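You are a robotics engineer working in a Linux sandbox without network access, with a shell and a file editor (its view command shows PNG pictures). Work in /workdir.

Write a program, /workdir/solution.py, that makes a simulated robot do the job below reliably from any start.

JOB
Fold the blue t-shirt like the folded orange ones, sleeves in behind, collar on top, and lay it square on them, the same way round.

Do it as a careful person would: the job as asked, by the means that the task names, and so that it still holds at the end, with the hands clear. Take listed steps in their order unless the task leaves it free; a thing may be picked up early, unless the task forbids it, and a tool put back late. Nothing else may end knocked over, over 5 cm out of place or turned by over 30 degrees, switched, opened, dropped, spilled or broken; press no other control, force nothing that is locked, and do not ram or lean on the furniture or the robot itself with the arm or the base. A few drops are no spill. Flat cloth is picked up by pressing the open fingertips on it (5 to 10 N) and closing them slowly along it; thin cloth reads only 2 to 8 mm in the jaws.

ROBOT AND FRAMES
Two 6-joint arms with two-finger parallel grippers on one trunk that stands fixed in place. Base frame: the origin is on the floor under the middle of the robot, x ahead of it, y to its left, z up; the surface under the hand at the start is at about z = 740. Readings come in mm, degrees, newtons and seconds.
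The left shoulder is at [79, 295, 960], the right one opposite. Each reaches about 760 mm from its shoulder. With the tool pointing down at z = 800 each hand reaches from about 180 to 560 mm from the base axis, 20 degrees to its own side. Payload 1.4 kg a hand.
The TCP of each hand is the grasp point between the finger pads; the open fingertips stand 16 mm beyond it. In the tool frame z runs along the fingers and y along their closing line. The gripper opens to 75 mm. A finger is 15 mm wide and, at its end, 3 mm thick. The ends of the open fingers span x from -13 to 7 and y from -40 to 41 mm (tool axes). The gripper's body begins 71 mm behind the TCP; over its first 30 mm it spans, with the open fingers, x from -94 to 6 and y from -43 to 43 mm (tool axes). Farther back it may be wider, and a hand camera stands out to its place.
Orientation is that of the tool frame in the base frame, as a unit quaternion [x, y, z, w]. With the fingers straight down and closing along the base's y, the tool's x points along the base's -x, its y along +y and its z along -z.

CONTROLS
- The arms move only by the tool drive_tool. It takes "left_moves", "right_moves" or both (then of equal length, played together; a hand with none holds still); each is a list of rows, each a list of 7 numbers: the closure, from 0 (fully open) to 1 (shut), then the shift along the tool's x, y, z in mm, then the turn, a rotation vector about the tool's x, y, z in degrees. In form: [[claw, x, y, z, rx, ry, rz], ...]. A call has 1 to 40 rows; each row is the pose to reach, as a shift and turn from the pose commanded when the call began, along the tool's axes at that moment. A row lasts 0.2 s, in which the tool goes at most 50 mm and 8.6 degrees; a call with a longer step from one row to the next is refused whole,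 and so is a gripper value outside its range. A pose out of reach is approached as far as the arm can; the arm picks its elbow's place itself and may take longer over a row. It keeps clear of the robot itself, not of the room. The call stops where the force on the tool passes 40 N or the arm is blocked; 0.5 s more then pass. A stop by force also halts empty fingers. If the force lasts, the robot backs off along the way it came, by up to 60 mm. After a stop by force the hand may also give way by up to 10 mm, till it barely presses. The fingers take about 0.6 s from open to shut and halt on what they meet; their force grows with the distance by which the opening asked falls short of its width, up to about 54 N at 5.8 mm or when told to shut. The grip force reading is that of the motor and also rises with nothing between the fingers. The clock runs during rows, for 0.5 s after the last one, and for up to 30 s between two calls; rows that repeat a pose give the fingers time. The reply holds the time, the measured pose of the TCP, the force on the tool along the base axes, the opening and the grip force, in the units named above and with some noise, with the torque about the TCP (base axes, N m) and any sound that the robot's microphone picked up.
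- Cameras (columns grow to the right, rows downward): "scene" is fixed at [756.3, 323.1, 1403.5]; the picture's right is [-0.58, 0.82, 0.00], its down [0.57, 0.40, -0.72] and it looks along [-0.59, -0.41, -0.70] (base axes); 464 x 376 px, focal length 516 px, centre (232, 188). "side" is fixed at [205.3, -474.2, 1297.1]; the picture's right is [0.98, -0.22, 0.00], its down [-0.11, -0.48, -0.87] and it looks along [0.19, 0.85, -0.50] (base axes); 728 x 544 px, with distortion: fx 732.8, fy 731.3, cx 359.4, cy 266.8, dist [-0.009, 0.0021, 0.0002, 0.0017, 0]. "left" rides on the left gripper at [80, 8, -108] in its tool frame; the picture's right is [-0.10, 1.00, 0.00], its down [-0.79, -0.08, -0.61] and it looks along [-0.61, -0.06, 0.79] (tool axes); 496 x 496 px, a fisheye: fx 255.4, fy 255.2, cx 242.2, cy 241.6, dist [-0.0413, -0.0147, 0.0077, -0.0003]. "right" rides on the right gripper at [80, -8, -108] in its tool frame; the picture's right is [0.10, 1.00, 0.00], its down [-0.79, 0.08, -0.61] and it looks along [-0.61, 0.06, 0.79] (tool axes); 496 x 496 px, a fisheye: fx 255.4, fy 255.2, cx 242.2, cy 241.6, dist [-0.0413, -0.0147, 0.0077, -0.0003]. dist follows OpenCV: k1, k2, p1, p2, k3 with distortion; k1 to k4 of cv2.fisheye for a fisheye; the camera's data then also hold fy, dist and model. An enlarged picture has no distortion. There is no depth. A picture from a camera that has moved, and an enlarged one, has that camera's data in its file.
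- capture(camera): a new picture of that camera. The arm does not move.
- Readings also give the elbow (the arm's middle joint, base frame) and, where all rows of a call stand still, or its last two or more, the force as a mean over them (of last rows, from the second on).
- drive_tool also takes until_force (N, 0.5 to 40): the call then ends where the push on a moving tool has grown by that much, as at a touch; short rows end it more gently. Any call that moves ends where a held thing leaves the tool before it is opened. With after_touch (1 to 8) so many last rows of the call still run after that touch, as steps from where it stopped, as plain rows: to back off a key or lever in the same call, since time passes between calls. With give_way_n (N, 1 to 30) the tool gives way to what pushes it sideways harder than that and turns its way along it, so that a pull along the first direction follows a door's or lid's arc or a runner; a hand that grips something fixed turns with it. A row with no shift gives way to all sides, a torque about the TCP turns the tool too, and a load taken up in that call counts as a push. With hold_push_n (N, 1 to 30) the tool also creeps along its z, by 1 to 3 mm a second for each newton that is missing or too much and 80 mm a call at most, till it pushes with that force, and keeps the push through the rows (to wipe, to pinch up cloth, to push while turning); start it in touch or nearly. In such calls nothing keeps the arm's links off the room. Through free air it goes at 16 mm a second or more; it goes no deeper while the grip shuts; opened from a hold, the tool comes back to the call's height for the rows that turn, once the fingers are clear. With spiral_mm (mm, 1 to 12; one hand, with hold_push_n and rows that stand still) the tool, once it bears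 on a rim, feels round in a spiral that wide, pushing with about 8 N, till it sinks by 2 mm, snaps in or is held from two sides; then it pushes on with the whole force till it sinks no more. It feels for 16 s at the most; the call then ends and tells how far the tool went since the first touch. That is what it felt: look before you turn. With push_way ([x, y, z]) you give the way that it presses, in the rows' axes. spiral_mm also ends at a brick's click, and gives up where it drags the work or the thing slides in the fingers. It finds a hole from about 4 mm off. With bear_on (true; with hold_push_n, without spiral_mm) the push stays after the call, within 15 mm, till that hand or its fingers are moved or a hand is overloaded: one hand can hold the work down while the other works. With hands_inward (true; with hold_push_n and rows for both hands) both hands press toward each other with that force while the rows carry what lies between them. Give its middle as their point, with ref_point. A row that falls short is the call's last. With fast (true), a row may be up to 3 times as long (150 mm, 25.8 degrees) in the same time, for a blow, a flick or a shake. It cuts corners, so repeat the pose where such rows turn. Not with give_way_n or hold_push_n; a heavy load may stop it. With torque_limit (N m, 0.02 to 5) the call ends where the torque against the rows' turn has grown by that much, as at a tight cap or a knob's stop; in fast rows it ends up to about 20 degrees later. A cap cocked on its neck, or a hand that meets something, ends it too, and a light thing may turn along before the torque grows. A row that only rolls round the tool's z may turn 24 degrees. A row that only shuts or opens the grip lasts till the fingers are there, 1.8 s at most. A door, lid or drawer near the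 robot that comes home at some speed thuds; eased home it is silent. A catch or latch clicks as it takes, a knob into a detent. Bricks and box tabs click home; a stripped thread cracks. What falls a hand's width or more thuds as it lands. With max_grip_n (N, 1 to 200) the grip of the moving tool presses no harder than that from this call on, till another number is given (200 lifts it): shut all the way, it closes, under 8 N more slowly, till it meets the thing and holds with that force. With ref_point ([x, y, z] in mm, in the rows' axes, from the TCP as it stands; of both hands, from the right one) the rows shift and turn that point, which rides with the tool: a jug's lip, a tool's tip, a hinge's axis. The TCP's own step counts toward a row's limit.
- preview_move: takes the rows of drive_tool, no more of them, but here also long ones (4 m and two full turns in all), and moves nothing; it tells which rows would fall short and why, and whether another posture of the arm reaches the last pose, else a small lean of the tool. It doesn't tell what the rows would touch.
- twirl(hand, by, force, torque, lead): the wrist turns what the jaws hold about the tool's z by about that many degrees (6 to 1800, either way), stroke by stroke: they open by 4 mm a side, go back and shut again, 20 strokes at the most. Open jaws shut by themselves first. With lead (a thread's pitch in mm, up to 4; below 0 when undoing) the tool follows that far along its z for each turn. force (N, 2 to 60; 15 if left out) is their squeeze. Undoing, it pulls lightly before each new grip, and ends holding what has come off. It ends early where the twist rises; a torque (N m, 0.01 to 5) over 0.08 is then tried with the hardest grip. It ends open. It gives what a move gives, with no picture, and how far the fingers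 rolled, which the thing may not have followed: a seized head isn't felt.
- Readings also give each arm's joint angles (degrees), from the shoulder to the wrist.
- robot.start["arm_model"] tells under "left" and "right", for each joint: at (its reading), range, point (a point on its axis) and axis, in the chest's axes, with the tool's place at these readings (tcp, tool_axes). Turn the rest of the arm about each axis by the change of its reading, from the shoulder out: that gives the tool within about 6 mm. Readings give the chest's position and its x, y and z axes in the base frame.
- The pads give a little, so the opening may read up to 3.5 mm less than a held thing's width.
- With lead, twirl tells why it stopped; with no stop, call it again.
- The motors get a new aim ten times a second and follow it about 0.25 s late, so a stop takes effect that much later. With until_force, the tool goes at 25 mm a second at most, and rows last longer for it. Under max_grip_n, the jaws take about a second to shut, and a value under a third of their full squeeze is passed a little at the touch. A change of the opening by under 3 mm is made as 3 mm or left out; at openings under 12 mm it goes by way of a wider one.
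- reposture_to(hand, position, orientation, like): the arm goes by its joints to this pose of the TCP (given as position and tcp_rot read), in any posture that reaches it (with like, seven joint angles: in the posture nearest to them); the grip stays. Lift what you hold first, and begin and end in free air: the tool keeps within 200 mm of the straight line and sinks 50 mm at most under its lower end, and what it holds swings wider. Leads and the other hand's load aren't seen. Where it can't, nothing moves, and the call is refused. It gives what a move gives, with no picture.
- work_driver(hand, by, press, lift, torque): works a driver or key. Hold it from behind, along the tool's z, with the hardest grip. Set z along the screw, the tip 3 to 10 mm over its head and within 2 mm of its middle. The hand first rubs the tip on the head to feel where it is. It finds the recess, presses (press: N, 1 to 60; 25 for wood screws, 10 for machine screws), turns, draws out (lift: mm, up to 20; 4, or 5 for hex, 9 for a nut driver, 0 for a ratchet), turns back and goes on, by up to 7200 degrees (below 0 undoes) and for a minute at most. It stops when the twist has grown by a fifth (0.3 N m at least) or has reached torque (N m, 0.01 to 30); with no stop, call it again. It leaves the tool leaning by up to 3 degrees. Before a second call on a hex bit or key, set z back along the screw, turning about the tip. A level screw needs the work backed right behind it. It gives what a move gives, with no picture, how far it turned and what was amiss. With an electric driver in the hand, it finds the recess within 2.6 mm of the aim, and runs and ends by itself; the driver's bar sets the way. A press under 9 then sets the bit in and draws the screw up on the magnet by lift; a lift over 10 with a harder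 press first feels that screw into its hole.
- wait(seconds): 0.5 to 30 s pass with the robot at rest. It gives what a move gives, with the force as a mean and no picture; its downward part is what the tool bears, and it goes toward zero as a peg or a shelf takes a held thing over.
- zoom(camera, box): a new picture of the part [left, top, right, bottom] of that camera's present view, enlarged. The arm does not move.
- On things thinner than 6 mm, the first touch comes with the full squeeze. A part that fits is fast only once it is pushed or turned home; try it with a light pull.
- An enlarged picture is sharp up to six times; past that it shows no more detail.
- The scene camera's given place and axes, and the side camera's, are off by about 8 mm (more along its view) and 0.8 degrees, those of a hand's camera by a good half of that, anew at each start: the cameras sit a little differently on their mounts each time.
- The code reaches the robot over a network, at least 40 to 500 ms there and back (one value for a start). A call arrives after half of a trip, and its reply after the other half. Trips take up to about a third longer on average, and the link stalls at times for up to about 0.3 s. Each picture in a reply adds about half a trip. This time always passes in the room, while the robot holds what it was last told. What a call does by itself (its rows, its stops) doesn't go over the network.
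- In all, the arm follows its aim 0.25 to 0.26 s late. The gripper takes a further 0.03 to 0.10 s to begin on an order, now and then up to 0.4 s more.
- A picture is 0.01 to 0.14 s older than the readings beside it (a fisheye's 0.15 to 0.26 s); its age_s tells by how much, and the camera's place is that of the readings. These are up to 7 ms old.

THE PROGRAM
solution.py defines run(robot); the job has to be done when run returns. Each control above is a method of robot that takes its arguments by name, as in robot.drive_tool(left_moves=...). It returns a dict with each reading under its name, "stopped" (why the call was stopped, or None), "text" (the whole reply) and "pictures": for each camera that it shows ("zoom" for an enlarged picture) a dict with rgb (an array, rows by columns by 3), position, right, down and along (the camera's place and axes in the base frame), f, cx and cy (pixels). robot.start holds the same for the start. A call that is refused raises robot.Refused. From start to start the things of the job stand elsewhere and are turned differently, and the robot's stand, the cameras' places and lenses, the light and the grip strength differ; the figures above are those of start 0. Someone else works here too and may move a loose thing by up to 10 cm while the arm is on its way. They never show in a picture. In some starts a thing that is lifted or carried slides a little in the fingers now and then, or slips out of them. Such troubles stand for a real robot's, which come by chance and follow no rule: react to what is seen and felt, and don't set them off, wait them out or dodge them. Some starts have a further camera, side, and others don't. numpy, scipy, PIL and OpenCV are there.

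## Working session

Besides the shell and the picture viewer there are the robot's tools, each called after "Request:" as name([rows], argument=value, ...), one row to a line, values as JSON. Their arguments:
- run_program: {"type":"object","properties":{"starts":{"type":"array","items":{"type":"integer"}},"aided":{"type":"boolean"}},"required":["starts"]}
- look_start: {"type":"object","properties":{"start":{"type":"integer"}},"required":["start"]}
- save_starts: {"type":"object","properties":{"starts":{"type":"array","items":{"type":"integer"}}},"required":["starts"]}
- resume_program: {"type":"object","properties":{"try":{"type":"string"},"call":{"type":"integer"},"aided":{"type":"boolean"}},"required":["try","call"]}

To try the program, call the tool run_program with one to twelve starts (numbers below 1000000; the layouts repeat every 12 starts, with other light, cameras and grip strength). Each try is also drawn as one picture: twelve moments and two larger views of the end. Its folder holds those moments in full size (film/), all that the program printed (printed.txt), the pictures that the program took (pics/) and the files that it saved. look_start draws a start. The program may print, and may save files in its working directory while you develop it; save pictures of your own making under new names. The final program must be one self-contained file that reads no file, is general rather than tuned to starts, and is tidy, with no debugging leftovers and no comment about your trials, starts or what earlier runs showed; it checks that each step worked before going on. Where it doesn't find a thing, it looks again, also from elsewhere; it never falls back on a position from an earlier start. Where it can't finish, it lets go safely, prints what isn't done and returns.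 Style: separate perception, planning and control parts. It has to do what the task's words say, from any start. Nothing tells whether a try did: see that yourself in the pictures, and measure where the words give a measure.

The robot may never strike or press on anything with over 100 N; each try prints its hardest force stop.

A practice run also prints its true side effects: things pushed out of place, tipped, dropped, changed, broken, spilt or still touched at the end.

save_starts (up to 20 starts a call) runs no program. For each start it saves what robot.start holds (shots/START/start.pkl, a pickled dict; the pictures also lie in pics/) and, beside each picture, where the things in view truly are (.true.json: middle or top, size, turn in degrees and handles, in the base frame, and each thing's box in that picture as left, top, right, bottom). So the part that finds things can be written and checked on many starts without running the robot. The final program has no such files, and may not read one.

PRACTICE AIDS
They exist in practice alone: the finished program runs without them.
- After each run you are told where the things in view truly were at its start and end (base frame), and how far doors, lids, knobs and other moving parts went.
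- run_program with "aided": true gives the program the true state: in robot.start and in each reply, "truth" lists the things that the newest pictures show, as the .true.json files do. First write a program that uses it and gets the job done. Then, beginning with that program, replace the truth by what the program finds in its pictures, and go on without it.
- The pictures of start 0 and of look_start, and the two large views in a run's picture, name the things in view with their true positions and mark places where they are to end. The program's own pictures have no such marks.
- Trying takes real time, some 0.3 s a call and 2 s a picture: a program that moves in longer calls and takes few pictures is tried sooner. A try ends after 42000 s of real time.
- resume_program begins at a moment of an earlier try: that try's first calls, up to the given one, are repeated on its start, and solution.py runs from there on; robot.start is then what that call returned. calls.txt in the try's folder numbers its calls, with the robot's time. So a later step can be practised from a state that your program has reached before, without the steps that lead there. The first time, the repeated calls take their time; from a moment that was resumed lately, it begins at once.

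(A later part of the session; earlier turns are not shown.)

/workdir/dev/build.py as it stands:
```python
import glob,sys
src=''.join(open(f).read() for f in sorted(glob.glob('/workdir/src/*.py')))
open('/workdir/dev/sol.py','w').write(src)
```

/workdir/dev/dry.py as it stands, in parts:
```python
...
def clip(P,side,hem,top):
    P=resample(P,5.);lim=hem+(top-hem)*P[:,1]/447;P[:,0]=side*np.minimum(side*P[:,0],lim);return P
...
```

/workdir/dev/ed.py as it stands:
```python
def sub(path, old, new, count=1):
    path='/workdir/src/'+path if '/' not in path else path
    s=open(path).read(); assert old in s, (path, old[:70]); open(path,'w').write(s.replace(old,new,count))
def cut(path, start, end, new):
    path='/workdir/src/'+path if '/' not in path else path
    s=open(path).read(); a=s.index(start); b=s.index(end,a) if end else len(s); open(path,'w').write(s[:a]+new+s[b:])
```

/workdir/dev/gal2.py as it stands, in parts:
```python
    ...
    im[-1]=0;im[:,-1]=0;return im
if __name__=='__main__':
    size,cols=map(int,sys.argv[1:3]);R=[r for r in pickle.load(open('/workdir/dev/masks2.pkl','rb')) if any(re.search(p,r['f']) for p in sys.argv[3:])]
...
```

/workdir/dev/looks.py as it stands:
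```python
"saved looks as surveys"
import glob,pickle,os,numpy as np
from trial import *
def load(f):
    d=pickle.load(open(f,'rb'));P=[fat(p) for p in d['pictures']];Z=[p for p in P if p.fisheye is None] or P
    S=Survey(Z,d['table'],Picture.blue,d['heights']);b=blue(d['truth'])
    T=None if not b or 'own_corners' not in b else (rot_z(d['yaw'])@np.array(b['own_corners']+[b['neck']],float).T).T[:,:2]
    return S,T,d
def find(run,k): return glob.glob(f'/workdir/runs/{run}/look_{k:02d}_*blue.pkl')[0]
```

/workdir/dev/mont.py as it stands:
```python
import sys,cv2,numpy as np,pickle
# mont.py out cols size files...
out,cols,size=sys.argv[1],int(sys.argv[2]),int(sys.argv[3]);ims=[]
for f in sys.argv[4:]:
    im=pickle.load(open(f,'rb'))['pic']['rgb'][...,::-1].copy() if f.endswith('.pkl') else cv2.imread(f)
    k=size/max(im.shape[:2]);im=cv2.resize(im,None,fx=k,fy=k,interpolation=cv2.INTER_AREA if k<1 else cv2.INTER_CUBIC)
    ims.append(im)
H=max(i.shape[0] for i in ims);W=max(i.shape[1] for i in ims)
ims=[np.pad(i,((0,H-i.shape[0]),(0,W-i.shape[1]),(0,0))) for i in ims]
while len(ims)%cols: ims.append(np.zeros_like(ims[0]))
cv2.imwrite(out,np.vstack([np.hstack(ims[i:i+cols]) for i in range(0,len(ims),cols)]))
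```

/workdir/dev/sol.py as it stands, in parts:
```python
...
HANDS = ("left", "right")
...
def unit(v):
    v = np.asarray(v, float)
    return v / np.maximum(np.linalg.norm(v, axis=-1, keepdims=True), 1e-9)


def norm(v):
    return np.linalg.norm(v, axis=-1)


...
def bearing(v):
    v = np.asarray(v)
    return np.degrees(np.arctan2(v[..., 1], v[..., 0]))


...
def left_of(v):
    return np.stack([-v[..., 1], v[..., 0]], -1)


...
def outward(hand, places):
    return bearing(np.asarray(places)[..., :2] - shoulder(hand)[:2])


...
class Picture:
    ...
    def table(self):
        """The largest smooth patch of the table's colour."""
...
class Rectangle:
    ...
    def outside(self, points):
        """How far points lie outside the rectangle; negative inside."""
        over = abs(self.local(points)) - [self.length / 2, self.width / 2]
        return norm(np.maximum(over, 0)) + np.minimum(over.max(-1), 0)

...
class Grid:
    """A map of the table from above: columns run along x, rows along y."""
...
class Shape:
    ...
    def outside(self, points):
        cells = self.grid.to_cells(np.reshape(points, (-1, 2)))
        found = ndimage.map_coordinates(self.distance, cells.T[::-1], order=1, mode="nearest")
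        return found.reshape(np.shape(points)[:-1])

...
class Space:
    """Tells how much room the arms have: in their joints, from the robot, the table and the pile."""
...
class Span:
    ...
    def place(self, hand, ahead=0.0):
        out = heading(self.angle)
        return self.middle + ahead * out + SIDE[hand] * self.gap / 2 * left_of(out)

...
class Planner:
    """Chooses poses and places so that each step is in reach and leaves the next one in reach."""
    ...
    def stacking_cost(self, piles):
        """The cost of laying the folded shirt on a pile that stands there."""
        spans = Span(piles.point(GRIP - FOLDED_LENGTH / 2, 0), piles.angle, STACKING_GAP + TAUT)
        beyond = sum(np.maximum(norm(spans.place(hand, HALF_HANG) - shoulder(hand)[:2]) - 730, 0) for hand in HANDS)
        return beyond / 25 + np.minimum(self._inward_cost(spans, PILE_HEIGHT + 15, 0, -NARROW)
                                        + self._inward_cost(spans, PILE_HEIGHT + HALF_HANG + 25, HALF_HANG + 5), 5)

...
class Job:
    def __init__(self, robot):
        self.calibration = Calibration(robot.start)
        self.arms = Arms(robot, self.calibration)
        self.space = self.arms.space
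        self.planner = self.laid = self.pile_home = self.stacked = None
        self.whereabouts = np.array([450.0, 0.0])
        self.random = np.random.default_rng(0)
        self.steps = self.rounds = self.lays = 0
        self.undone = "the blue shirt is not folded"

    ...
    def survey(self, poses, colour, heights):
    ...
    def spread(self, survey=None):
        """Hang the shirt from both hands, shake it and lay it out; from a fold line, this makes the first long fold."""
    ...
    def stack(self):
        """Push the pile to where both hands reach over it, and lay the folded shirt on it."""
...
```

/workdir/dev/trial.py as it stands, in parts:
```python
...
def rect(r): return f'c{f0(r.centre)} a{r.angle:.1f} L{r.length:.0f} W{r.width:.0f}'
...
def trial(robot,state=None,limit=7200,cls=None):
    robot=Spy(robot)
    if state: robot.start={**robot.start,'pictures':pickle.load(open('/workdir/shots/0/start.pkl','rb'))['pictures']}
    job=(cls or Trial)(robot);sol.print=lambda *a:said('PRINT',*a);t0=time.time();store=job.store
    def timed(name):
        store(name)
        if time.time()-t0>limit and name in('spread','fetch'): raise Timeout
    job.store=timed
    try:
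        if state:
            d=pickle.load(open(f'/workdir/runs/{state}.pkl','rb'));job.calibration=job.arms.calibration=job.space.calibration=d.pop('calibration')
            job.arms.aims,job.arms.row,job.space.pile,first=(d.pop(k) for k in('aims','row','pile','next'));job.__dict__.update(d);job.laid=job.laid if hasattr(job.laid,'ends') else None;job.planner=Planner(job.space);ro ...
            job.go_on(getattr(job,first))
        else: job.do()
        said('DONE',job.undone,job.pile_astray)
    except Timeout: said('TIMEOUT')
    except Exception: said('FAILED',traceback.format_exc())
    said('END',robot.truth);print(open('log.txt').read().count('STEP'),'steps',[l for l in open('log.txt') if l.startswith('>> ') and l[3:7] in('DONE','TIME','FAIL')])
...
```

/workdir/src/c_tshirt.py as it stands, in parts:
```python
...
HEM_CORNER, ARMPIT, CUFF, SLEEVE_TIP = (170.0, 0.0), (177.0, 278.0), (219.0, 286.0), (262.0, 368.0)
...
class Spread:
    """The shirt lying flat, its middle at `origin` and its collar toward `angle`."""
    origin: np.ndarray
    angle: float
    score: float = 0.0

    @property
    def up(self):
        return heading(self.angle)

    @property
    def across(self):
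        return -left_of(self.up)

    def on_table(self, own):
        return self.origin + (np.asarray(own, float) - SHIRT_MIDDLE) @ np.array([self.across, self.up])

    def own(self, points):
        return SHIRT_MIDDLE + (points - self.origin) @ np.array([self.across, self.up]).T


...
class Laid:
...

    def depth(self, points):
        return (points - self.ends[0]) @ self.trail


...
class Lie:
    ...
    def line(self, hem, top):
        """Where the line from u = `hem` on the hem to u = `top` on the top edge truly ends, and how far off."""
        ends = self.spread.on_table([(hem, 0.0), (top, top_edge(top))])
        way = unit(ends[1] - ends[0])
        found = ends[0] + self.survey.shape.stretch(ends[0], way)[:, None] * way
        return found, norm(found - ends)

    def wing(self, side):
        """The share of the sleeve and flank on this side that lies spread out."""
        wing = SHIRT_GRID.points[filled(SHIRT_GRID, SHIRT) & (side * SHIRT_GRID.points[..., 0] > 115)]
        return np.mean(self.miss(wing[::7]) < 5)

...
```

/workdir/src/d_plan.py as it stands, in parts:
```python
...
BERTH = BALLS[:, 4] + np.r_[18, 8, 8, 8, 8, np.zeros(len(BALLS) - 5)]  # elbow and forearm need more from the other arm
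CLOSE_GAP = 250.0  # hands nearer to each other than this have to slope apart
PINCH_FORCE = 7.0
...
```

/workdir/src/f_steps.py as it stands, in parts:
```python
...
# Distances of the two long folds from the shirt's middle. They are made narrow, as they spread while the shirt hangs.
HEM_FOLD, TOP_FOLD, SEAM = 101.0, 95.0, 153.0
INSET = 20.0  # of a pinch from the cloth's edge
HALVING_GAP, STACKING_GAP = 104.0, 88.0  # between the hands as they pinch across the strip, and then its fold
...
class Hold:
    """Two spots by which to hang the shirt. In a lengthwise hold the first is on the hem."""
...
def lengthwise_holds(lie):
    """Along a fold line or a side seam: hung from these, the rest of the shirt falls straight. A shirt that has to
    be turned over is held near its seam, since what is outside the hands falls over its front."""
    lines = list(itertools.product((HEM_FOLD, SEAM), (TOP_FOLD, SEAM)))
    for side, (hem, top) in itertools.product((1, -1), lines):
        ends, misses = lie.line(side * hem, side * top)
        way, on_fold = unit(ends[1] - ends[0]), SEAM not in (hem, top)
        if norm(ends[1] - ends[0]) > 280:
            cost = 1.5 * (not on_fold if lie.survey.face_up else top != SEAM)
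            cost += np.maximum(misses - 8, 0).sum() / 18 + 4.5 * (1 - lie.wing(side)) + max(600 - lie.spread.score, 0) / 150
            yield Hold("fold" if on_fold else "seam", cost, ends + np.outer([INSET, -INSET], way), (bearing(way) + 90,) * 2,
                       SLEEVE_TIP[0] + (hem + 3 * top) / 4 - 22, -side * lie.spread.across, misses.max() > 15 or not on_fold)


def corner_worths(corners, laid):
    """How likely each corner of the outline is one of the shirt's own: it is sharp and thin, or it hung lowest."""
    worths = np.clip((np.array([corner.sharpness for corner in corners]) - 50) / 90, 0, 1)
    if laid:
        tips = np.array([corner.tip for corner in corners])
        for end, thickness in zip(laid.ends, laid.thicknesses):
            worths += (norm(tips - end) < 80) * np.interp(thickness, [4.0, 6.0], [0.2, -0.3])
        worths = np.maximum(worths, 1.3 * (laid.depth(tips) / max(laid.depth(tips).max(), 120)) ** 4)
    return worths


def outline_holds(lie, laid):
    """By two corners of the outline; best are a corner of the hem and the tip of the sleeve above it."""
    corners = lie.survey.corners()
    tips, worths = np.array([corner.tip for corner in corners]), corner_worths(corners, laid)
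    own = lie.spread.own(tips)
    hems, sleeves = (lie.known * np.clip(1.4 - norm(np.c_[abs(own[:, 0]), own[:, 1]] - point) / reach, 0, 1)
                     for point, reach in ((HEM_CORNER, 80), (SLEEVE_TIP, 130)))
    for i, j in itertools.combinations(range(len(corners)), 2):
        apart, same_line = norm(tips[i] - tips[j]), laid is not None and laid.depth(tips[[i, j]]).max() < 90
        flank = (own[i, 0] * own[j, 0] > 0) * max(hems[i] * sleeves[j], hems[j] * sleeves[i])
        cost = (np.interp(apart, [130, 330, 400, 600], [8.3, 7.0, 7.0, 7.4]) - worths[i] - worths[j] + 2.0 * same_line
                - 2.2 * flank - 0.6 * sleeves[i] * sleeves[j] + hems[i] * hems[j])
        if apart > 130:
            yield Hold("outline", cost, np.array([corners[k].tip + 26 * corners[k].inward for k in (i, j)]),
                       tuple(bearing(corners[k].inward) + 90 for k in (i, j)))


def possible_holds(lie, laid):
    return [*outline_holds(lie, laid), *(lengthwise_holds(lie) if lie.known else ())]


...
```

View /tmp/m.png

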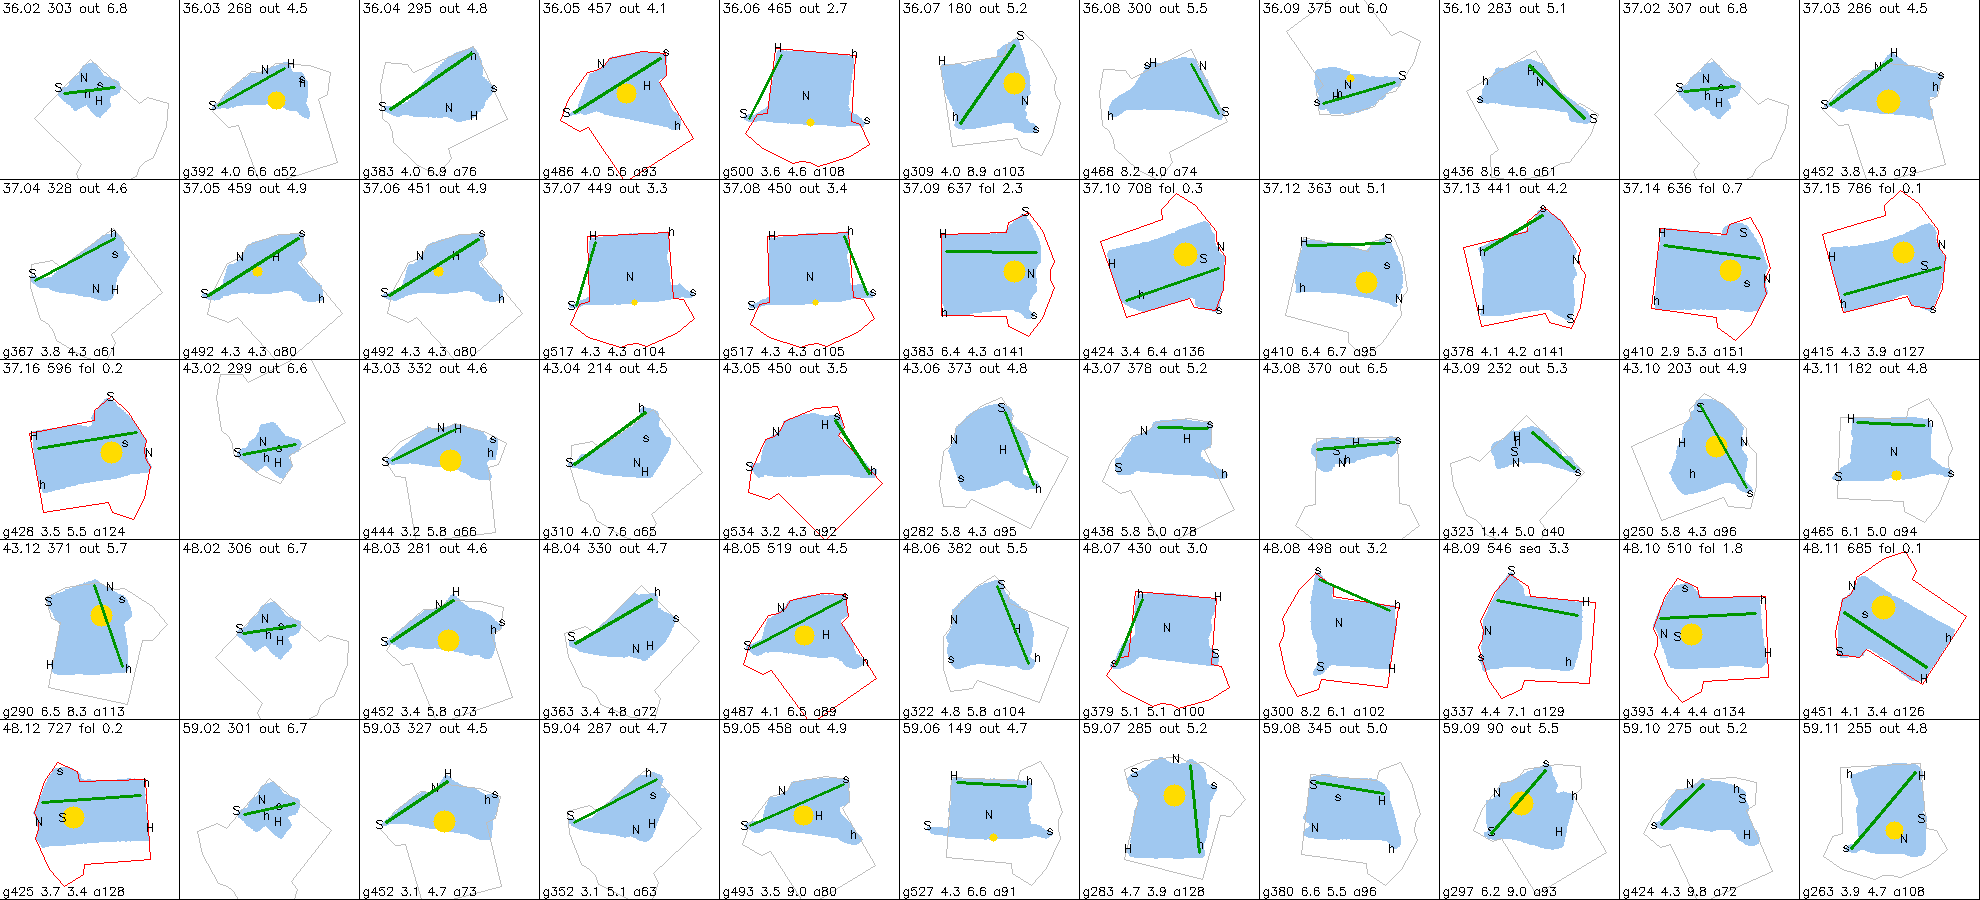

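```bash
cd /workdir/dev; cat ed.py; python3 - <<'E'
from ed import *
cut('f_steps.py','def outline_holds(','def possible_holds(','''def corner_roles(lie, laid, tips):
    """How surely each tip is a corner of the hem, how surely a sleeve, and on which side of the shirt it is. Between
    hands wide apart either the whole hem hangs down from the sleeves, or one sleeve does, far from the other."""
    if laid and laid.gap > 440 and lie.spread.score < 560:
        depths, sides = laid.depth(tips), (tips - np.mean(laid.ends, 0)) @ left_of(laid.trail)
        lowest, held = 1.0 * (depths > 0.88 * depths.max()), 1.0 * (norm(tips[:, None] - laid.ends).min(1) < 80)
        if np.ptp(sides[lowest > 0]) > 270:
            return lowest, held, sides
        return 0 * lowest, lowest + held * (sides * sides[depths.argmax()] < 0), sides
    own = lie.spread.own(tips)
    hems, sleeves = (lie.known * np.clip(1.4 - norm(np.c_[abs(own[:, 0]), own[:, 1]] - point) / reach, 0, 1)
                     for point, reach in ((HEM_CORNER, 80), (SLEEVE_TIP, 130)))
    return hems, sleeves, own[:, 0]


def outline_holds(lie, laid):
    """By two corners of the outline with little cloth beyond their line; best are a corner of the hem and the tip of
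    the sleeve above it, next best both sleeves."""
    corners, cloth = lie.survey.corners(), lie.survey.grid.points[lie.survey.mask][::9]
    tips, worths = np.array([corner.tip for corner in corners]), corner_worths(corners, laid)
    hems, sleeves, sides = corner_roles(lie, laid, tips)
    for i, j in itertools.combinations(range(len(corners)), 2):
        apart, same_line = norm(tips[i] - tips[j]), laid is not None and laid.depth(tips[[i, j]]).max() < 90
        flank = (sides[i] * sides[j] > 0) * max(hems[i] * sleeves[j], hems[j] * sleeves[i])
        beyond = 0.5 - abs(np.mean((cloth - tips[i]) @ left_of(tips[j] - tips[i]) > 0) - 0.5)
        cost = (np.interp(apart, [130, 330, 400, 600], [8.3, 7.0, 7.0, 7.4]) - worths[i] - worths[j] + 2.0 * same_line
                - 2.2 * flank + np.interp(sleeves[i] * sleeves[j], [0, 1], [3 * beyond, -1.0]) + hems[i] * hems[j])
        if apart > 130:
            yield Hold("outline", cost, np.array([corners[k].tip + 26 * corners[k].inward for k in (i, j)]),
                       tuple(bearing(corners[k].inward) + 90 for k in (i, j)))


''')
sub('c_tshirt.py','''    def depth(self, points):
        return (points - self.ends[0])''','''    @property
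    def gap(self):
        return norm(self.ends[0] - self.ends[1])

    def depth(self, points):
        return (points - self.ends[0])''')
sub('f_steps.py','HEM_FOLD, TOP_FOLD, SEAM = 101.0, 95.0, 153.0\n','''HEM_FOLD, TOP_FOLD = 102.0, 97.0
FOLD_CREEP = 8.0  # a fold that is laid down comes to lie so far inside its pinches
SEAM, SLEEVE = 153.0, 200.0  # distances of other lines by which the shirt hangs straight
''')
cut('f_steps.py','    lines = list(itertools.product((HEM_FOLD','def corner_worths(','''    fold = (HEM_FOLD + FOLD_CREEP, TOP_FOLD + FOLD_CREEP)
    lines = [*itertools.product((fold[0], SEAM), (fold[1], SEAM)), (SEAM, SLEEVE)]
    for side, (hem, top) in itertools.product((1, -1), lines):
        ends, misses = lie.line(side * hem, side * top)
        way, on_fold = unit(ends[1] - ends[0]), (hem, top) == fold
        if norm(ends[1] - ends[0]) > 280:
            cost = 1.5 * (not on_fold if lie.survey.face_up else top < SEAM) + 0.7 * (top == SLEEVE)
            cost += np.maximum(misses - 8, 0).sum() / 18 + 4.5 * (1 - lie.wing(side)) + max(600 - lie.spread.score, 0) / 150
            yield Hold("fold" if on_fold else "seam", cost, ends + np.outer([INSET, -INSET], way), (bearing(way) + 90,) * 2,
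                       SLEEVE_TIP[0] + (hem + 3 * top) / 4 - 22, -side * lie.spread.across, misses.max() > 15 or not on_fold)


''')
sub('d_plan.py','CLOSE_GAP = 250.0','CLOSE_GAP = 170.0')
E
grep -n "def possible_holds\|def corner_worths" ../src/f_steps.py; python3 build.py; python3 gal2.py 180 11 'start(36|40|43|59|42|46)/'
```

```text
def sub(path, old, new, count=1):
    path='/workdir/src/'+path if '/' not in path else path
    s=open(path).read(); assert old in s, (path, old[:70]); open(path,'w').write(s.replace(old,new,count))
def cut(path, start, end, new):
    path='/workdir/src/'+path if '/' not in path else path
    s=open(path).read(); a=s.index(start); b=s.index(end,a) if end else len(s); open(path,'w').write(s[:a]+new+s[b:])
51:def corner_worths(corners, laid):
94:def possible_holds(lie, laid):
68
```

View /tmp/m.png

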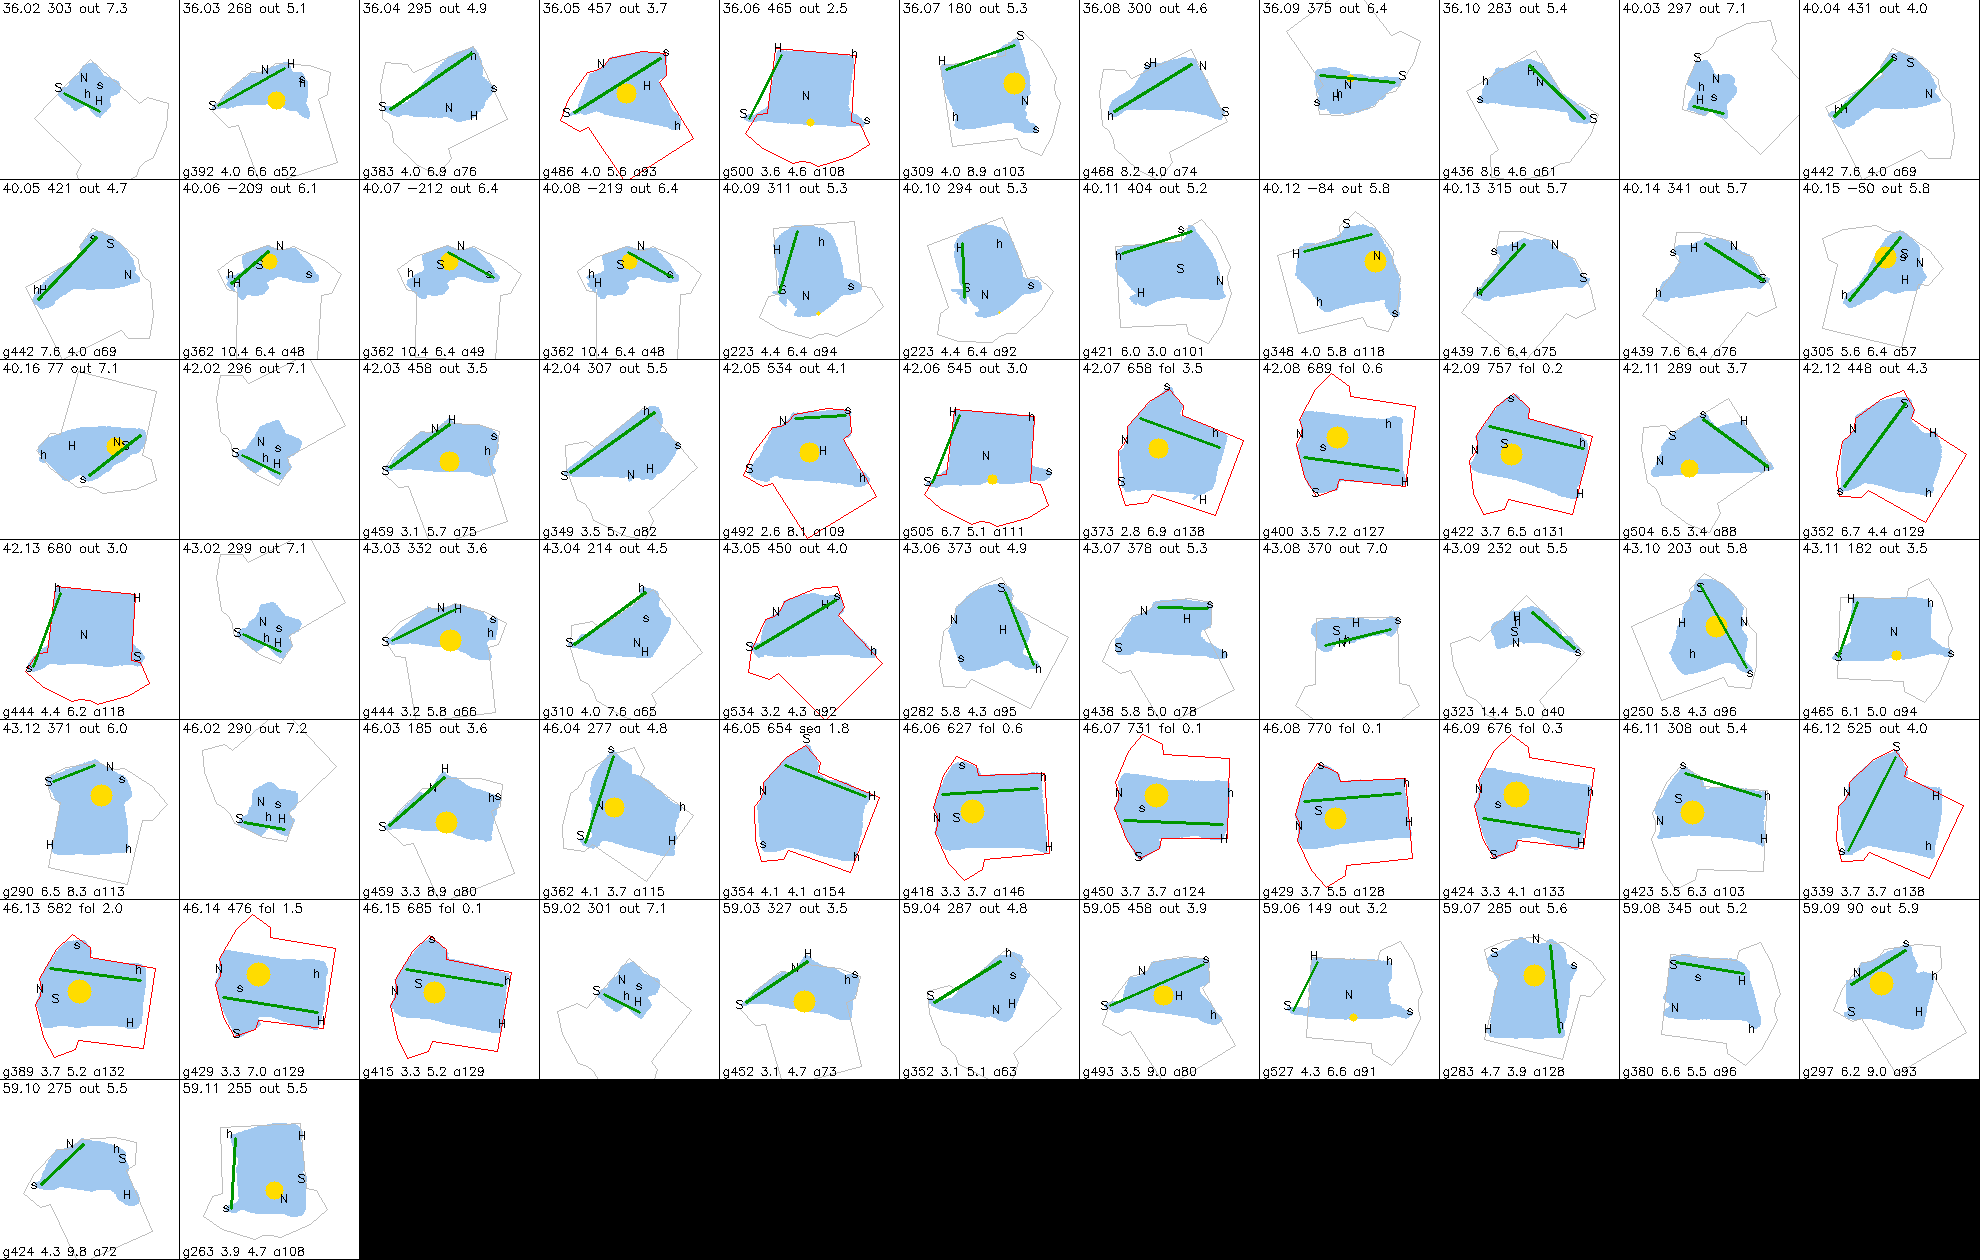

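```bash
cd /workdir/dev; python3 - <<'E'
from ed import *
sub('f_steps.py','return 0 * lowest, lowest + held * (sides * sides[depths.argmax()] < 0), sides','return 0 * lowest, (depths == depths.max()) + held * (sides * sides[depths.argmax()] < 0), sides')
E
python3 build.py; ls ../runs/*start{28,29,32,40,41}/state_0[23]* | head -20; cat ../src/a_base.py | sed -n 1,175p | grep -v '^$' | sed -n 20,150p
```

```text
../runs/017_start32/state_030_spread.pkl
../runs/018_start29/state_028_spread.pkl
../runs/018_start29/state_036_spread.pkl
../runs/018_start32/state_028_spread.pkl
../runs/032_start40/state_032_spread.pkl
../runs/032_start41/state_028_spread.pkl
# Geometry and the arm's kinematics
# ======================================================================================
def unit(v):
    v = np.asarray(v, float)
    return v / np.maximum(np.linalg.norm(v, axis=-1, keepdims=True), 1e-9)
def norm(v):
    return np.linalg.norm(v, axis=-1)
def heading(angle):
    return np.stack([np.cos(np.radians(angle)), np.sin(np.radians(angle))], -1)
def bearing(v):
    v = np.asarray(v)
    return np.degrees(np.arctan2(v[..., 1], v[..., 0]))
def wrap(angle, period=360.0):
    return (angle + period / 2) % period - period / 2
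def left_of(v):
    return np.stack([-v[..., 1], v[..., 0]], -1)
def at_height(xy, height):
    """The points that lie `height` above the table at xy."""
    xy = np.asarray(xy, float)
    return np.stack(np.broadcast_arrays(xy[..., 0], xy[..., 1], TABLE_Z + height), -1)
def rot_about(axis, angle):
    i, j = (axis + 1) % 3, (axis + 2) % 3
    matrix = np.zeros(np.shape(angle) + (3, 3))
    matrix[..., axis, axis] = 1.0
    matrix[..., i, i] = matrix[..., j, j] = np.cos(np.radians(angle))
    matrix[..., j, i] = np.sin(np.radians(angle))
    matrix[..., i, j] = -matrix[..., j, i]
    return matrix
rot_x, rot_y, rot_z = (functools.partial(rot_about, axis) for axis in range(3))
def rot_vector(vector):
    return cv2.Rodrigues(np.radians(np.asarray(vector, float)))[0]
def turn_between(first, second):
    """Rotation vector from one orientation to another, in the axes of the first."""
    return Rotation.from_matrix(first.T @ second).as_rotvec(degrees=True)
TOOL_DOWN = np.diag([-1.0, 1.0, -1.0])
FINGERTIP, OPENING = 16.0, 75.0
LINKS = np.array([[20.0, 0, 0], [0, 0, 264.0], [245.0, 0, 60.0], [0, 0, -74.0], [44.0, 0, 166.3 + FINGERTIP]])
JOINT_LOW = np.array([-148.0, -88.0, 33.0, -88.0, 2.0, -118.0])
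JOINT_HIGH = np.array([173.0, 118.0, 175.0, 88.0, 178.0, 118.0])
JOINT_STIFFNESS = np.array([80.0, 80.0, 80.0, 10.0, 10.0, 10.0])  # N m per radian
# A hand's pose is six numbers: the fingertips' place, then `yaw`, `tilt` and `lean`. The fingers
# slope by `tilt` toward `yaw` and close across it; with no `lean` both tips are equally high.
YAW, TILT, LEAN = 3, 4, 5
def shoulder(hand):
    return np.array([60.0, 300.0 * SIDE[hand], 960.0])
def axes_of(pose):
    return rot_z(pose[..., YAW]) @ rot_x(pose[..., LEAN]) @ rot_y(-pose[..., TILT]) @ TOOL_DOWN
def outward(hand, places):
    return bearing(np.asarray(places)[..., :2] - shoulder(hand)[:2])
def natural_yaw(hand, place, yaw, limit=180.0):
    """The yaw, give or take full turns, that is nearest to the way the arm points, and at most `limit` off it."""
    return outward(hand, place) + np.clip(wrap(yaw - outward(hand, place)), -limit, limit)
def pose_at(hand, q):
    tip, axes = tool_frame(hand, q)
    yaw, lean, tilt = Rotation.from_matrix(axes @ TOOL_DOWN).as_euler("ZXY", degrees=True)
    return np.r_[tip, natural_yaw(hand, tip, yaw), -tilt, lean]
def arm_chain(hand, q):
    """Places of shoulder, elbow, forearm end, wrist and fingertips, and the axes of the links that end there."""
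    q = np.moveaxis(q, -1, 0)
    axes = [rot_z(-SIDE[hand] * q[0])]
    for angle in (q[1], q[2] - 90, q[3] - 90):
        axes.append(axes[-1] @ rot_y(angle))
    axes.append(axes[-1] @ rot_x(SIDE[hand] * (q[4] - 90)) @ rot_z(SIDE[hand] * q[5]) @ TOOL_DOWN)
    axes = np.stack(axes, -3)
    return shoulder(hand) + np.cumsum((axes @ LINKS[..., None])[..., 0], -2), axes
def tool_frame(hand, q):
    points, axes = arm_chain(hand, q)
    return points[..., -1, :], axes[..., -1, :, :]
def joints_for(hand, pose):
    """Joint angles that give these poses; where the arm is too short, its elbow is overstretched."""
    axes = axes_of(pose)
    wrist = pose[..., :3] - axes @ LINKS[4] - shoulder(hand)
    azimuth = bearing(wrist)
    m = rot_z(-azimuth) @ axes @ TOOL_DOWN
    pitch = np.arctan2(m[..., 0, 2], m[..., 2, 2])
    out = norm(wrist[..., :2]) - LINKS[0, 0] - LINKS[3, 2] * np.sin(pitch)
    up = wrist[..., 2] - LINKS[3, 2] * np.cos(pitch)
    upper_arm, forearm = norm(LINKS[1:3])
    cosine = (out ** 2 + up ** 2 - upper_arm ** 2 - forearm ** 2) / (2 * upper_arm * forearm)
    bend = np.arccos(np.clip(cosine, -1, 0.99)) - np.clip(2 * (cosine - 0.99), 0, 1.5)
    lean = np.arctan2(out, up) - np.arctan2(forearm * np.sin(bend), upper_arm + forearm * np.cos(bend))
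    elbow = bend + np.arctan2(LINKS[2, 2], LINKS[2, 0])
    swing, roll = -np.arcsin(np.clip(m[..., 1, 2], -1, 1)), np.arctan2(m[..., 1, 0], m[..., 1, 1])
    q = np.degrees(np.stack([-np.radians(azimuth), lean, elbow, pitch - lean - elbow, swing, roll], -1))
    return wrap(q * [SIDE[hand], 1, 1, 1, SIDE[hand], SIDE[hand]] + [0, 0, 0, 180, 90, 0])
def joint_margins(q):
    """How many degrees each joint keeps from its ends, and the elbow from being stretched."""
    return np.minimum(q - JOINT_LOW, JOINT_HIGH - q)
def bent_joints(hand, q, offsets):
    """Where the links stand when the motors read q: off by `offsets` and sagging a little."""
    points, _ = arm_chain(hand, q)
    out = (points - shoulder(hand))[:, :2] @ heading(-SIDE[hand] * q[0])
    wrist_load = out[3:].mean()
    sag = [0.0, 0.5e-3 * (out[1] + 2 * wrist_load - 3 * out[0]),
           0.7e-3 * (wrist_load - out[1]), 2.0e-3 * (wrist_load - out[2]), 0.0, 0.0]
    return q + offsets + sag
def yielding(hand, q, push):
    """By how much the soft joints must be overdriven for the fingertips to push down with `push` (N)."""
    points, axes = arm_chain(hand, q)
    pitch = axes[..., 0, :, 1]
    turns = np.stack([0 * pitch, pitch, pitch, pitch, SIDE[hand] * axes[..., 3, :, 0],
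                      -SIDE[hand] * axes[..., 4, :, 2]], -2)
    levers = points[..., 4:, :] - points[..., [0, 0, 1, 2, 3, 3], :]
    return np.degrees((np.cross(levers, [0, 0, -push]) * turns).sum(-1) / 1000.0 / JOINT_STIFFNESS)ls: cannot access '../runs/*start28/state_0[23]*': No such file or directory
```

```bash
cd /workdir/dev; cat ../src/f_pile.py
```

```text
# ======================================================================================
# Planning: pushing the pile to where both hands reach over it, and back
# ======================================================================================

FINGER_FACE, SHOVE_LAG = 7.0, 12.0  # from the fingertips' middle to their flat side; how far they trail when pushing
FRICTION_RADII = np.array([75.0, 115.0])  # between which the pile's friction on the table acts
TIP_STROKE = 110.0  # how far a single tip may push before the next look


def cheapest(costs, extra, limit=200):
    """The index at which the costs, with an `extra` cost that is dear to reckon, are least, and that total."""
    best = (int(np.argmin(costs)), np.inf)
    for index in np.argsort(costs)[:limit]:
        if costs[index] >= best[1]:
            break
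        best = min(best, (index, costs[index] + extra(index)), key=lambda found: found[1])
    return best


def overhang(table, points, margin=10.0):
    return (np.maximum(table.outside(points) + margin, 0) / 50) ** 2


def crowding(boxes, other, margin=25.0):
    corners = other.corners().reshape(4, *[1] * np.ndim(boxes.angle), 2)
    gap = np.minimum(other.outside(boxes.corners()).min(0), boxes.outside(corners).min(0))
    return (np.maximum(margin - np.minimum(gap, other.outside(boxes.centre)), 0) / 16) ** 2


def misplacement(boxes, home):
    """One where the boxes are as far from home as they may be left."""
    return np.hypot(norm(boxes.centre - home.centre) / 28, wrap(boxes.angle - home.angle) / 17)


def leading_with(box, turn):
    """The box as it is moved: its length runs toward the edge that lies `turn` (quarter turns, in degrees) from its top."""
    sides = (box.width, box.length) if turn % 180 else (box.length, box.width)
    return Rectangle(box.centre, box.angle + turn, *sides)


def shoved(box, drift, bend, run):
    """Where a box gets to on an arc that sets off `drift` beside its length and curves by `bend` radians a mm."""
    turn = np.degrees(bend * run)
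    chord = run * np.sinc(turn / 360)
    return replace(box, centre=box.centre + chord[..., None] * heading(box.angle + drift + turn / 2), angle=box.angle + turn)


def push_offsets(box, drift, bend):
    """Between which places, left of its rear side's middle, a push has to act for the box to follow that arc."""
    return -np.multiply.outer(FRICTION_RADII ** 2, bend) - box.length / 2 * np.sin(np.radians(drift))


@dataclass(frozen=True)
class Pusher:
    """A way to push: with both fingers, which steer, or with a single leaning tip, which reaches farther."""
    hand: str
    width: float
    tilt: float
    lean: float
    cost: float

    def poses(self, places, ways):
        yaws = natural_yaw(self.hand, places, ways + 180)
        off = outward(self.hand, places) - yaws
        if self.lean:
            yaws = yaws + np.sign(off) * np.clip(abs(off) - 105, 0, 35)
        return np.stack(np.broadcast_arrays(*np.moveaxis(at_height(places, 0.0), -1, 0), yaws, self.tilt,
                                            self.lean * np.sign(off)), -1)

    @functools.lru_cache(None)
    def reach(self, calibration):
        return Reach(Space(calibration), self.hand, lambda places, ways: [self.poses(places, ways)])


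PUSHERS = [Pusher(hand, *kind) for hand in HANDS for kind in
           ((OPENING, -14, 0, 0.0), (OPENING, -8, 0, 0.4), (0, -12, 10, 1.0), (0, -12, 22, 1.5), (0, -12, 33, 3.0))]


@dataclass
class Shove:
    """A push on the side of the pile that `turn` leads away from, `offset` left of its middle."""
    pile: Rectangle
    turn: float
    pusher: Pusher
    offset: float
    drift: float
    bend: float
    run: float

    def _after(self, run):
        return shoved(leading_with(self.pile, self.turn), self.drift, self.bend, run)

    @property
    def stroke(self):
        return self.run / np.ceil(self.run / TIP_STROKE) if self.pusher.lean else self.run

    @property
    def goal(self):
        return leading_with(self._after(self.run), -self.turn)

    @property
    def end(self):
        return leading_with(self._after(self.stroke), -self.turn)

    @property
    def poses(self):
        boxes = self._after(np.linspace(0, self.stroke + SHOVE_LAG, int(self.stroke / 40) + 2))
        return self.pusher.poses(boxes.point(-boxes.length / 2 - FINGER_FACE, self.offset), boxes.angle)


class PileMover:
    """Finds a short series of pushes that leaves the pile well placed."""

    DRIFT, BEND, RUN = np.meshgrid(np.arange(-18.0, 19, 6), np.linspace(-1 / 180, 1 / 180, 15), np.arange(0.0, 620, 15))

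    def __init__(self, calibration):
        self.calibration = calibration

    def _efforts(self, pile, turn, garment):
        """Where each arc takes the pile and what it costs, and a function that gives the shove along one of them."""
        boxes = shoved(leading_with(pile, turn), self.DRIFT, self.BEND, self.RUN)
        acts = push_offsets(boxes, self.DRIFT[..., :1], self.BEND[..., :1])
        ways = [(pusher, acts.mean(0) + shift) for pusher in PUSHERS for shift in ((0,) if pusher.lean else (-22, 0, 22))]
        costs = np.full((len(ways), *self.RUN.shape), np.inf)
        for cost, (pusher, offset) in zip(costs, ways):
            reach, first = pusher.reach(self.calibration), boxes.pick(np.s_[:, :, :1])
            landing = first.point(-boxes.length / 2 - FINGER_FACE - RUN_UP, offset[..., None])
            start = reach.cost(landing, first.angle) + (100 * (garment.outside(landing) < 45) if garment else 0)
            start += 100 * (abs(offset) > boxes.width / 2 - 25 - pusher.width / 2)
            if start.min() < 1.5:
                room = np.maximum(reach.cost(boxes.point(-boxes.length / 2, offset[..., None]), boxes.angle), start)
                room = np.maximum.accumulate(room, -1)
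                steering = 0.3 * self.RUN / TIP_STROKE if pusher.lean else (((acts - offset) / 30) ** 4).max(0)
                cost[:] = np.where(room < 1.5, room + pusher.cost + steering, np.inf)
        trouble = 20 * overhang(self.calibration.table, boxes.corners(), 0).sum(0) + (crowding(boxes, garment) if garment else 0)
        efforts = (costs.min(0) + np.maximum.accumulate(trouble, -1) - trouble[..., :1] + np.where(self.RUN, 0.7, np.inf)
                   + self.RUN / 300 + (self.DRIFT / 20) ** 2 + (self.BEND * 200) ** 2)

        def shove(index):
            arc = np.unravel_index(index, self.RUN.shape)
            pusher, offset = ways[costs[(slice(None), *arc)].argmin()]
            return Shove(pile, turn, pusher, offset[arc[:2]][0], self.DRIFT[arc], self.BEND[arc], self.RUN[arc])

        ends = leading_with(boxes, -turn)
        return replace(ends, centre=ends.centre.reshape(-1, 2), angle=ends.angle.ravel()), efforts.ravel(), shove

    def plan(self, pile, goal_cost, garment=None, depth=2, extra=lambda end: 0.0):
        """The least cost of pushes and of where they leave the pile, with an `extra` cost of that place; and the pushes."""
        series = [(goal_cost(pile).item(), 0.0, pile, [])]
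        front = series[:]
        for _ in range(depth):
            front = sorted((longer for old in front for longer in self._extended(*old[1:], goal_cost, garment, 200 // len(front))),
                           key=lambda found: found[0])
            series, front = series + front, front[:1] + front[1::len(front) // 24 + 1]
        index, cost = cheapest(np.array([found[0] for found in series]), lambda i: extra(series[i][2]), 150)
        return cost, series[index][3]

    def _extended(self, spent, pile, shoves, goal_cost, garment, count):
        """The best ways to go on with one more push on each side, no two of which end alike."""
        for turn in (90, -90, 0, 180):
            ends, efforts, shove = self._efforts(pile, turn, garment)
            arcs = np.nonzero(efforts < 12)[0]
            totals = spent + efforts[arcs] + goal_cost(ends.pick(arcs))
            order = np.argsort(totals)
            cells = np.round(np.c_[ends.centre[arcs] / 25, ends.angle[arcs] / 8])[order]
            for k in order[np.sort(np.unique(cells, axis=0, return_index=True)[1])[:count]]:
                yield totals[k], spent + efforts[arcs[k]], ends.pick(arcs[k]), shoves + [shove(arcs[k])]

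    def homing(self, pile, home, garment=None, depth=2):
        return self.plan(pile, lambda piles: 2.5 * misplacement(piles, home) ** 2, garment, depth)
```

```bash
cd /workdir/dev; cat > geo.py <<'E'
"geometry of layouts: reach of both arms on the table"
import sys;sys.path.insert(0,'/workdir/dev')
from looks import *
import trial;trial.said=lambda *a:0
ST={4:'032_start40/state_032_spread',5:'032_start41/state_028_spread',8:'018_start32/state_028_spread'}
def planner(state):
    d=pickle.load(open(f'/workdir/runs/{state}.pkl','rb'));sp=Space(d['calibration'],replace(d['pile'],length=244,width=215));return Planner(sp),d
class Map:
    def __init__(s,P,k=.5):
        s.k=k;g=Grid((-150,-800),(850,800),1/k);pts=g.points.reshape(-1,2);im=np.full((len(pts),3),255,np.uint8);on=P.table.outside(pts)<0;im[on]=(215,230,235)
        for c,h in zip((0,2),HANDS):
            r=P.reach(h,0);o=outward(h,pts);im[(r.cost(pts,o)<.8)&on,c]-=50;im[(r.cost(pts,o+90,o-90)<.8)&on,c]-=50
        im[(pts[:,0]<163)&(abs(pts[:,1])<437)]=150
        s.im=im.reshape(*g.shape,3).transpose(1,0,2)[::-1,::-1].copy()
        for x in range(0,801,100): s.poly([(x,-800),(x,800)],(200,200,200));s.text((x,790),x)
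        for y in range(-800,801,100): s.poly([(-150,y),(850,y)],(200,200,200));s.text((-140,y),y)
        s.box(P.space.pile,(0,128,255))
    def Q(s,p): p=np.asarray(p,float)[...,:2];return np.round(np.stack([800-p[...,1],850-p[...,0]],-1)*s.k).astype(np.int32)
    def poly(s,p,c,w=1): cv2.polylines(s.im,[s.Q(p)],True,c,w)
    def text(s,p,t,c=(0,0,0)): cv2.putText(s.im,str(t),tuple(s.Q(p).tolist()),0,.4,c,1)
    def box(s,b,c,w=2): s.poly(b.corners(),c,w);s.poly([b.centre,b.point(b.length/2,0)],c,w)
if __name__=='__main__':
    I=[]
    for n,st in ST.items():
        P,d=planner(st);m=Map(P,.42);h=P.home;m.poly([h.span.place(x) for x in HANDS],(255,0,0),2);m.text(d['whereabouts'],'heap');print(n,rect(P.table),h,rect(P.space.pile),P.stacking_cost(P.space.pile));m.box(P.berth,(0,0,255),1);I.append(m.im)
    cv2.imwrite('/tmp/m.png',np.hstack(I))
E
python3 geo.py
```

```text
4 c[441, -486] a44.7 L1327 W724 Lay(span=Span(middle=array([ 320., -280.]), angle=np.float64(10.0), gap=400.0, yaws=(0.0, 0.0), limit=105.0, floor=0.0, tilts=(0.0, 0.0)), travel=np.float64(350.0), cost=np.float64(7.039873379852452)) c[110, -586] a-67.2 L244 W215 [15.3]
5 c[528, 325] a44.0 L712 W1304 Lay(span=Span(middle=array([200., 400.]), angle=np.float64(30.0), gap=400.0, yaws=(0.0, 0.0), limit=105.0, floor=0.0, tilts=(0.0, 0.0)), travel=np.float64(440.0), cost=np.float64(33.178691892765826)) c[599, 73] a31.1 L244 W215 [6.8]
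8 c[322, -535] a45.8 L1298 W708 Lay(span=Span(middle=array([ 320., -260.]), angle=np.float64(10.0), gap=400.0, yaws=(0.0, 0.0), limit=105.0, floor=0.0, tilts=(0.0, 0.0)), travel=np.float64(350.0), cost=np.float64(5.472509567979476)) c[104, -693] a-30.8 L244 W215 [16.9]
```

View /tmp/m.png

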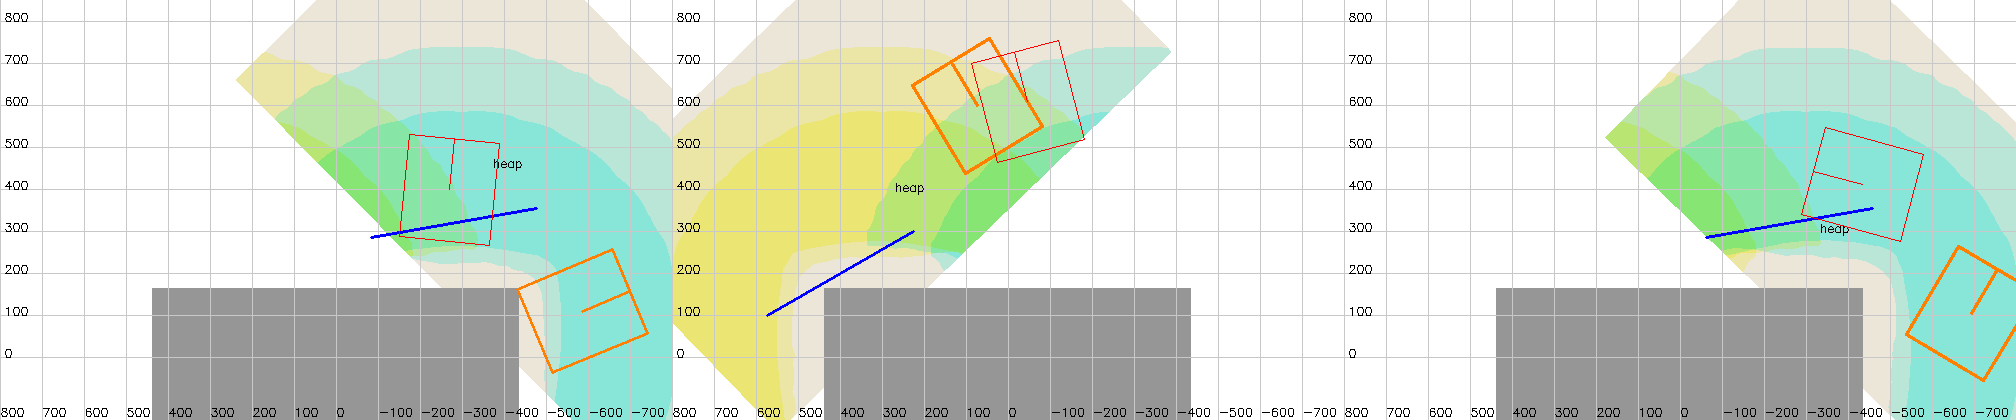

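```bash
cd /workdir/runs; ls 016_start3 | head -40; ls 016_start3/film; ls 032_start38/top*; ls 032_start38/film
```

```text
aim_1.pkl
aim_2.pkl
calls.pkl
calls.txt
film.png
grip_left.png
grip_right.png
log.txt
mid_scene.png
pile_2_left.png
pile_2_right.png
pile_2_scene.png
printed.txt
shot_003_left_z.pkl
shot_004_right_z.pkl
shot_009_left.pkl
shot_010_right.pkl
shot_011_left_z.pkl
shot_012_right_z.pkl
shot_017_scene_z.pkl
shot_022_left.pkl
shot_023_left_z.pkl
shot_024_right.pkl
shot_025_right_z.pkl
shot_026_scene_z.pkl
solution.py
top_1.png
032_start38/top_01_start_orange.png
032_start38/top_02_spread_blue.png
032_start38/top_03_spread_blue.png
032_start38/top_04_spread_blue.png
032_start38/top_05_tuck_blue.png
032_start38/top_06_tuck_blue.png
032_start38/top_07_halve_blue.png
032_start38/top_08_stack_blue.png
032_start38/top_09_stack_orange.png
032_start38/top_10_stack_blue.png
032_start38/top_11_stack_orange.png
032_start38/top_12_inspect_blue.png
032_start38/top_13_inspect_blue.png
032_start38/top_14_inspect_blue.png
032_start38/top_15_restore_blue.png
00_0s.png
01_22s.png
02_43s.png
03_67s.png
04_82s.png
05_117s.png
06_139s.png
07_164s.png
08_203s.png
09_250s.png
10_292s.png
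11_330s.pngls: cannot access '016_start3/film': No such file or directory
```

```bash
cd /workdir/runs; python3 ../dev/mont.py /tmp/m.png 4 480 016_start3/pile_2_left.png 016_start3/pile_2_right.png 016_start3/pile_2_scene.png 016_start3/top_1.png 032_start38/top_08_stack_blue.png 032_start38/top_12_inspect_blue.png 032_start38/top_14_inspect_blue.png 032_start38/top_11_stack_orange.png
```

```text
(no output)
```

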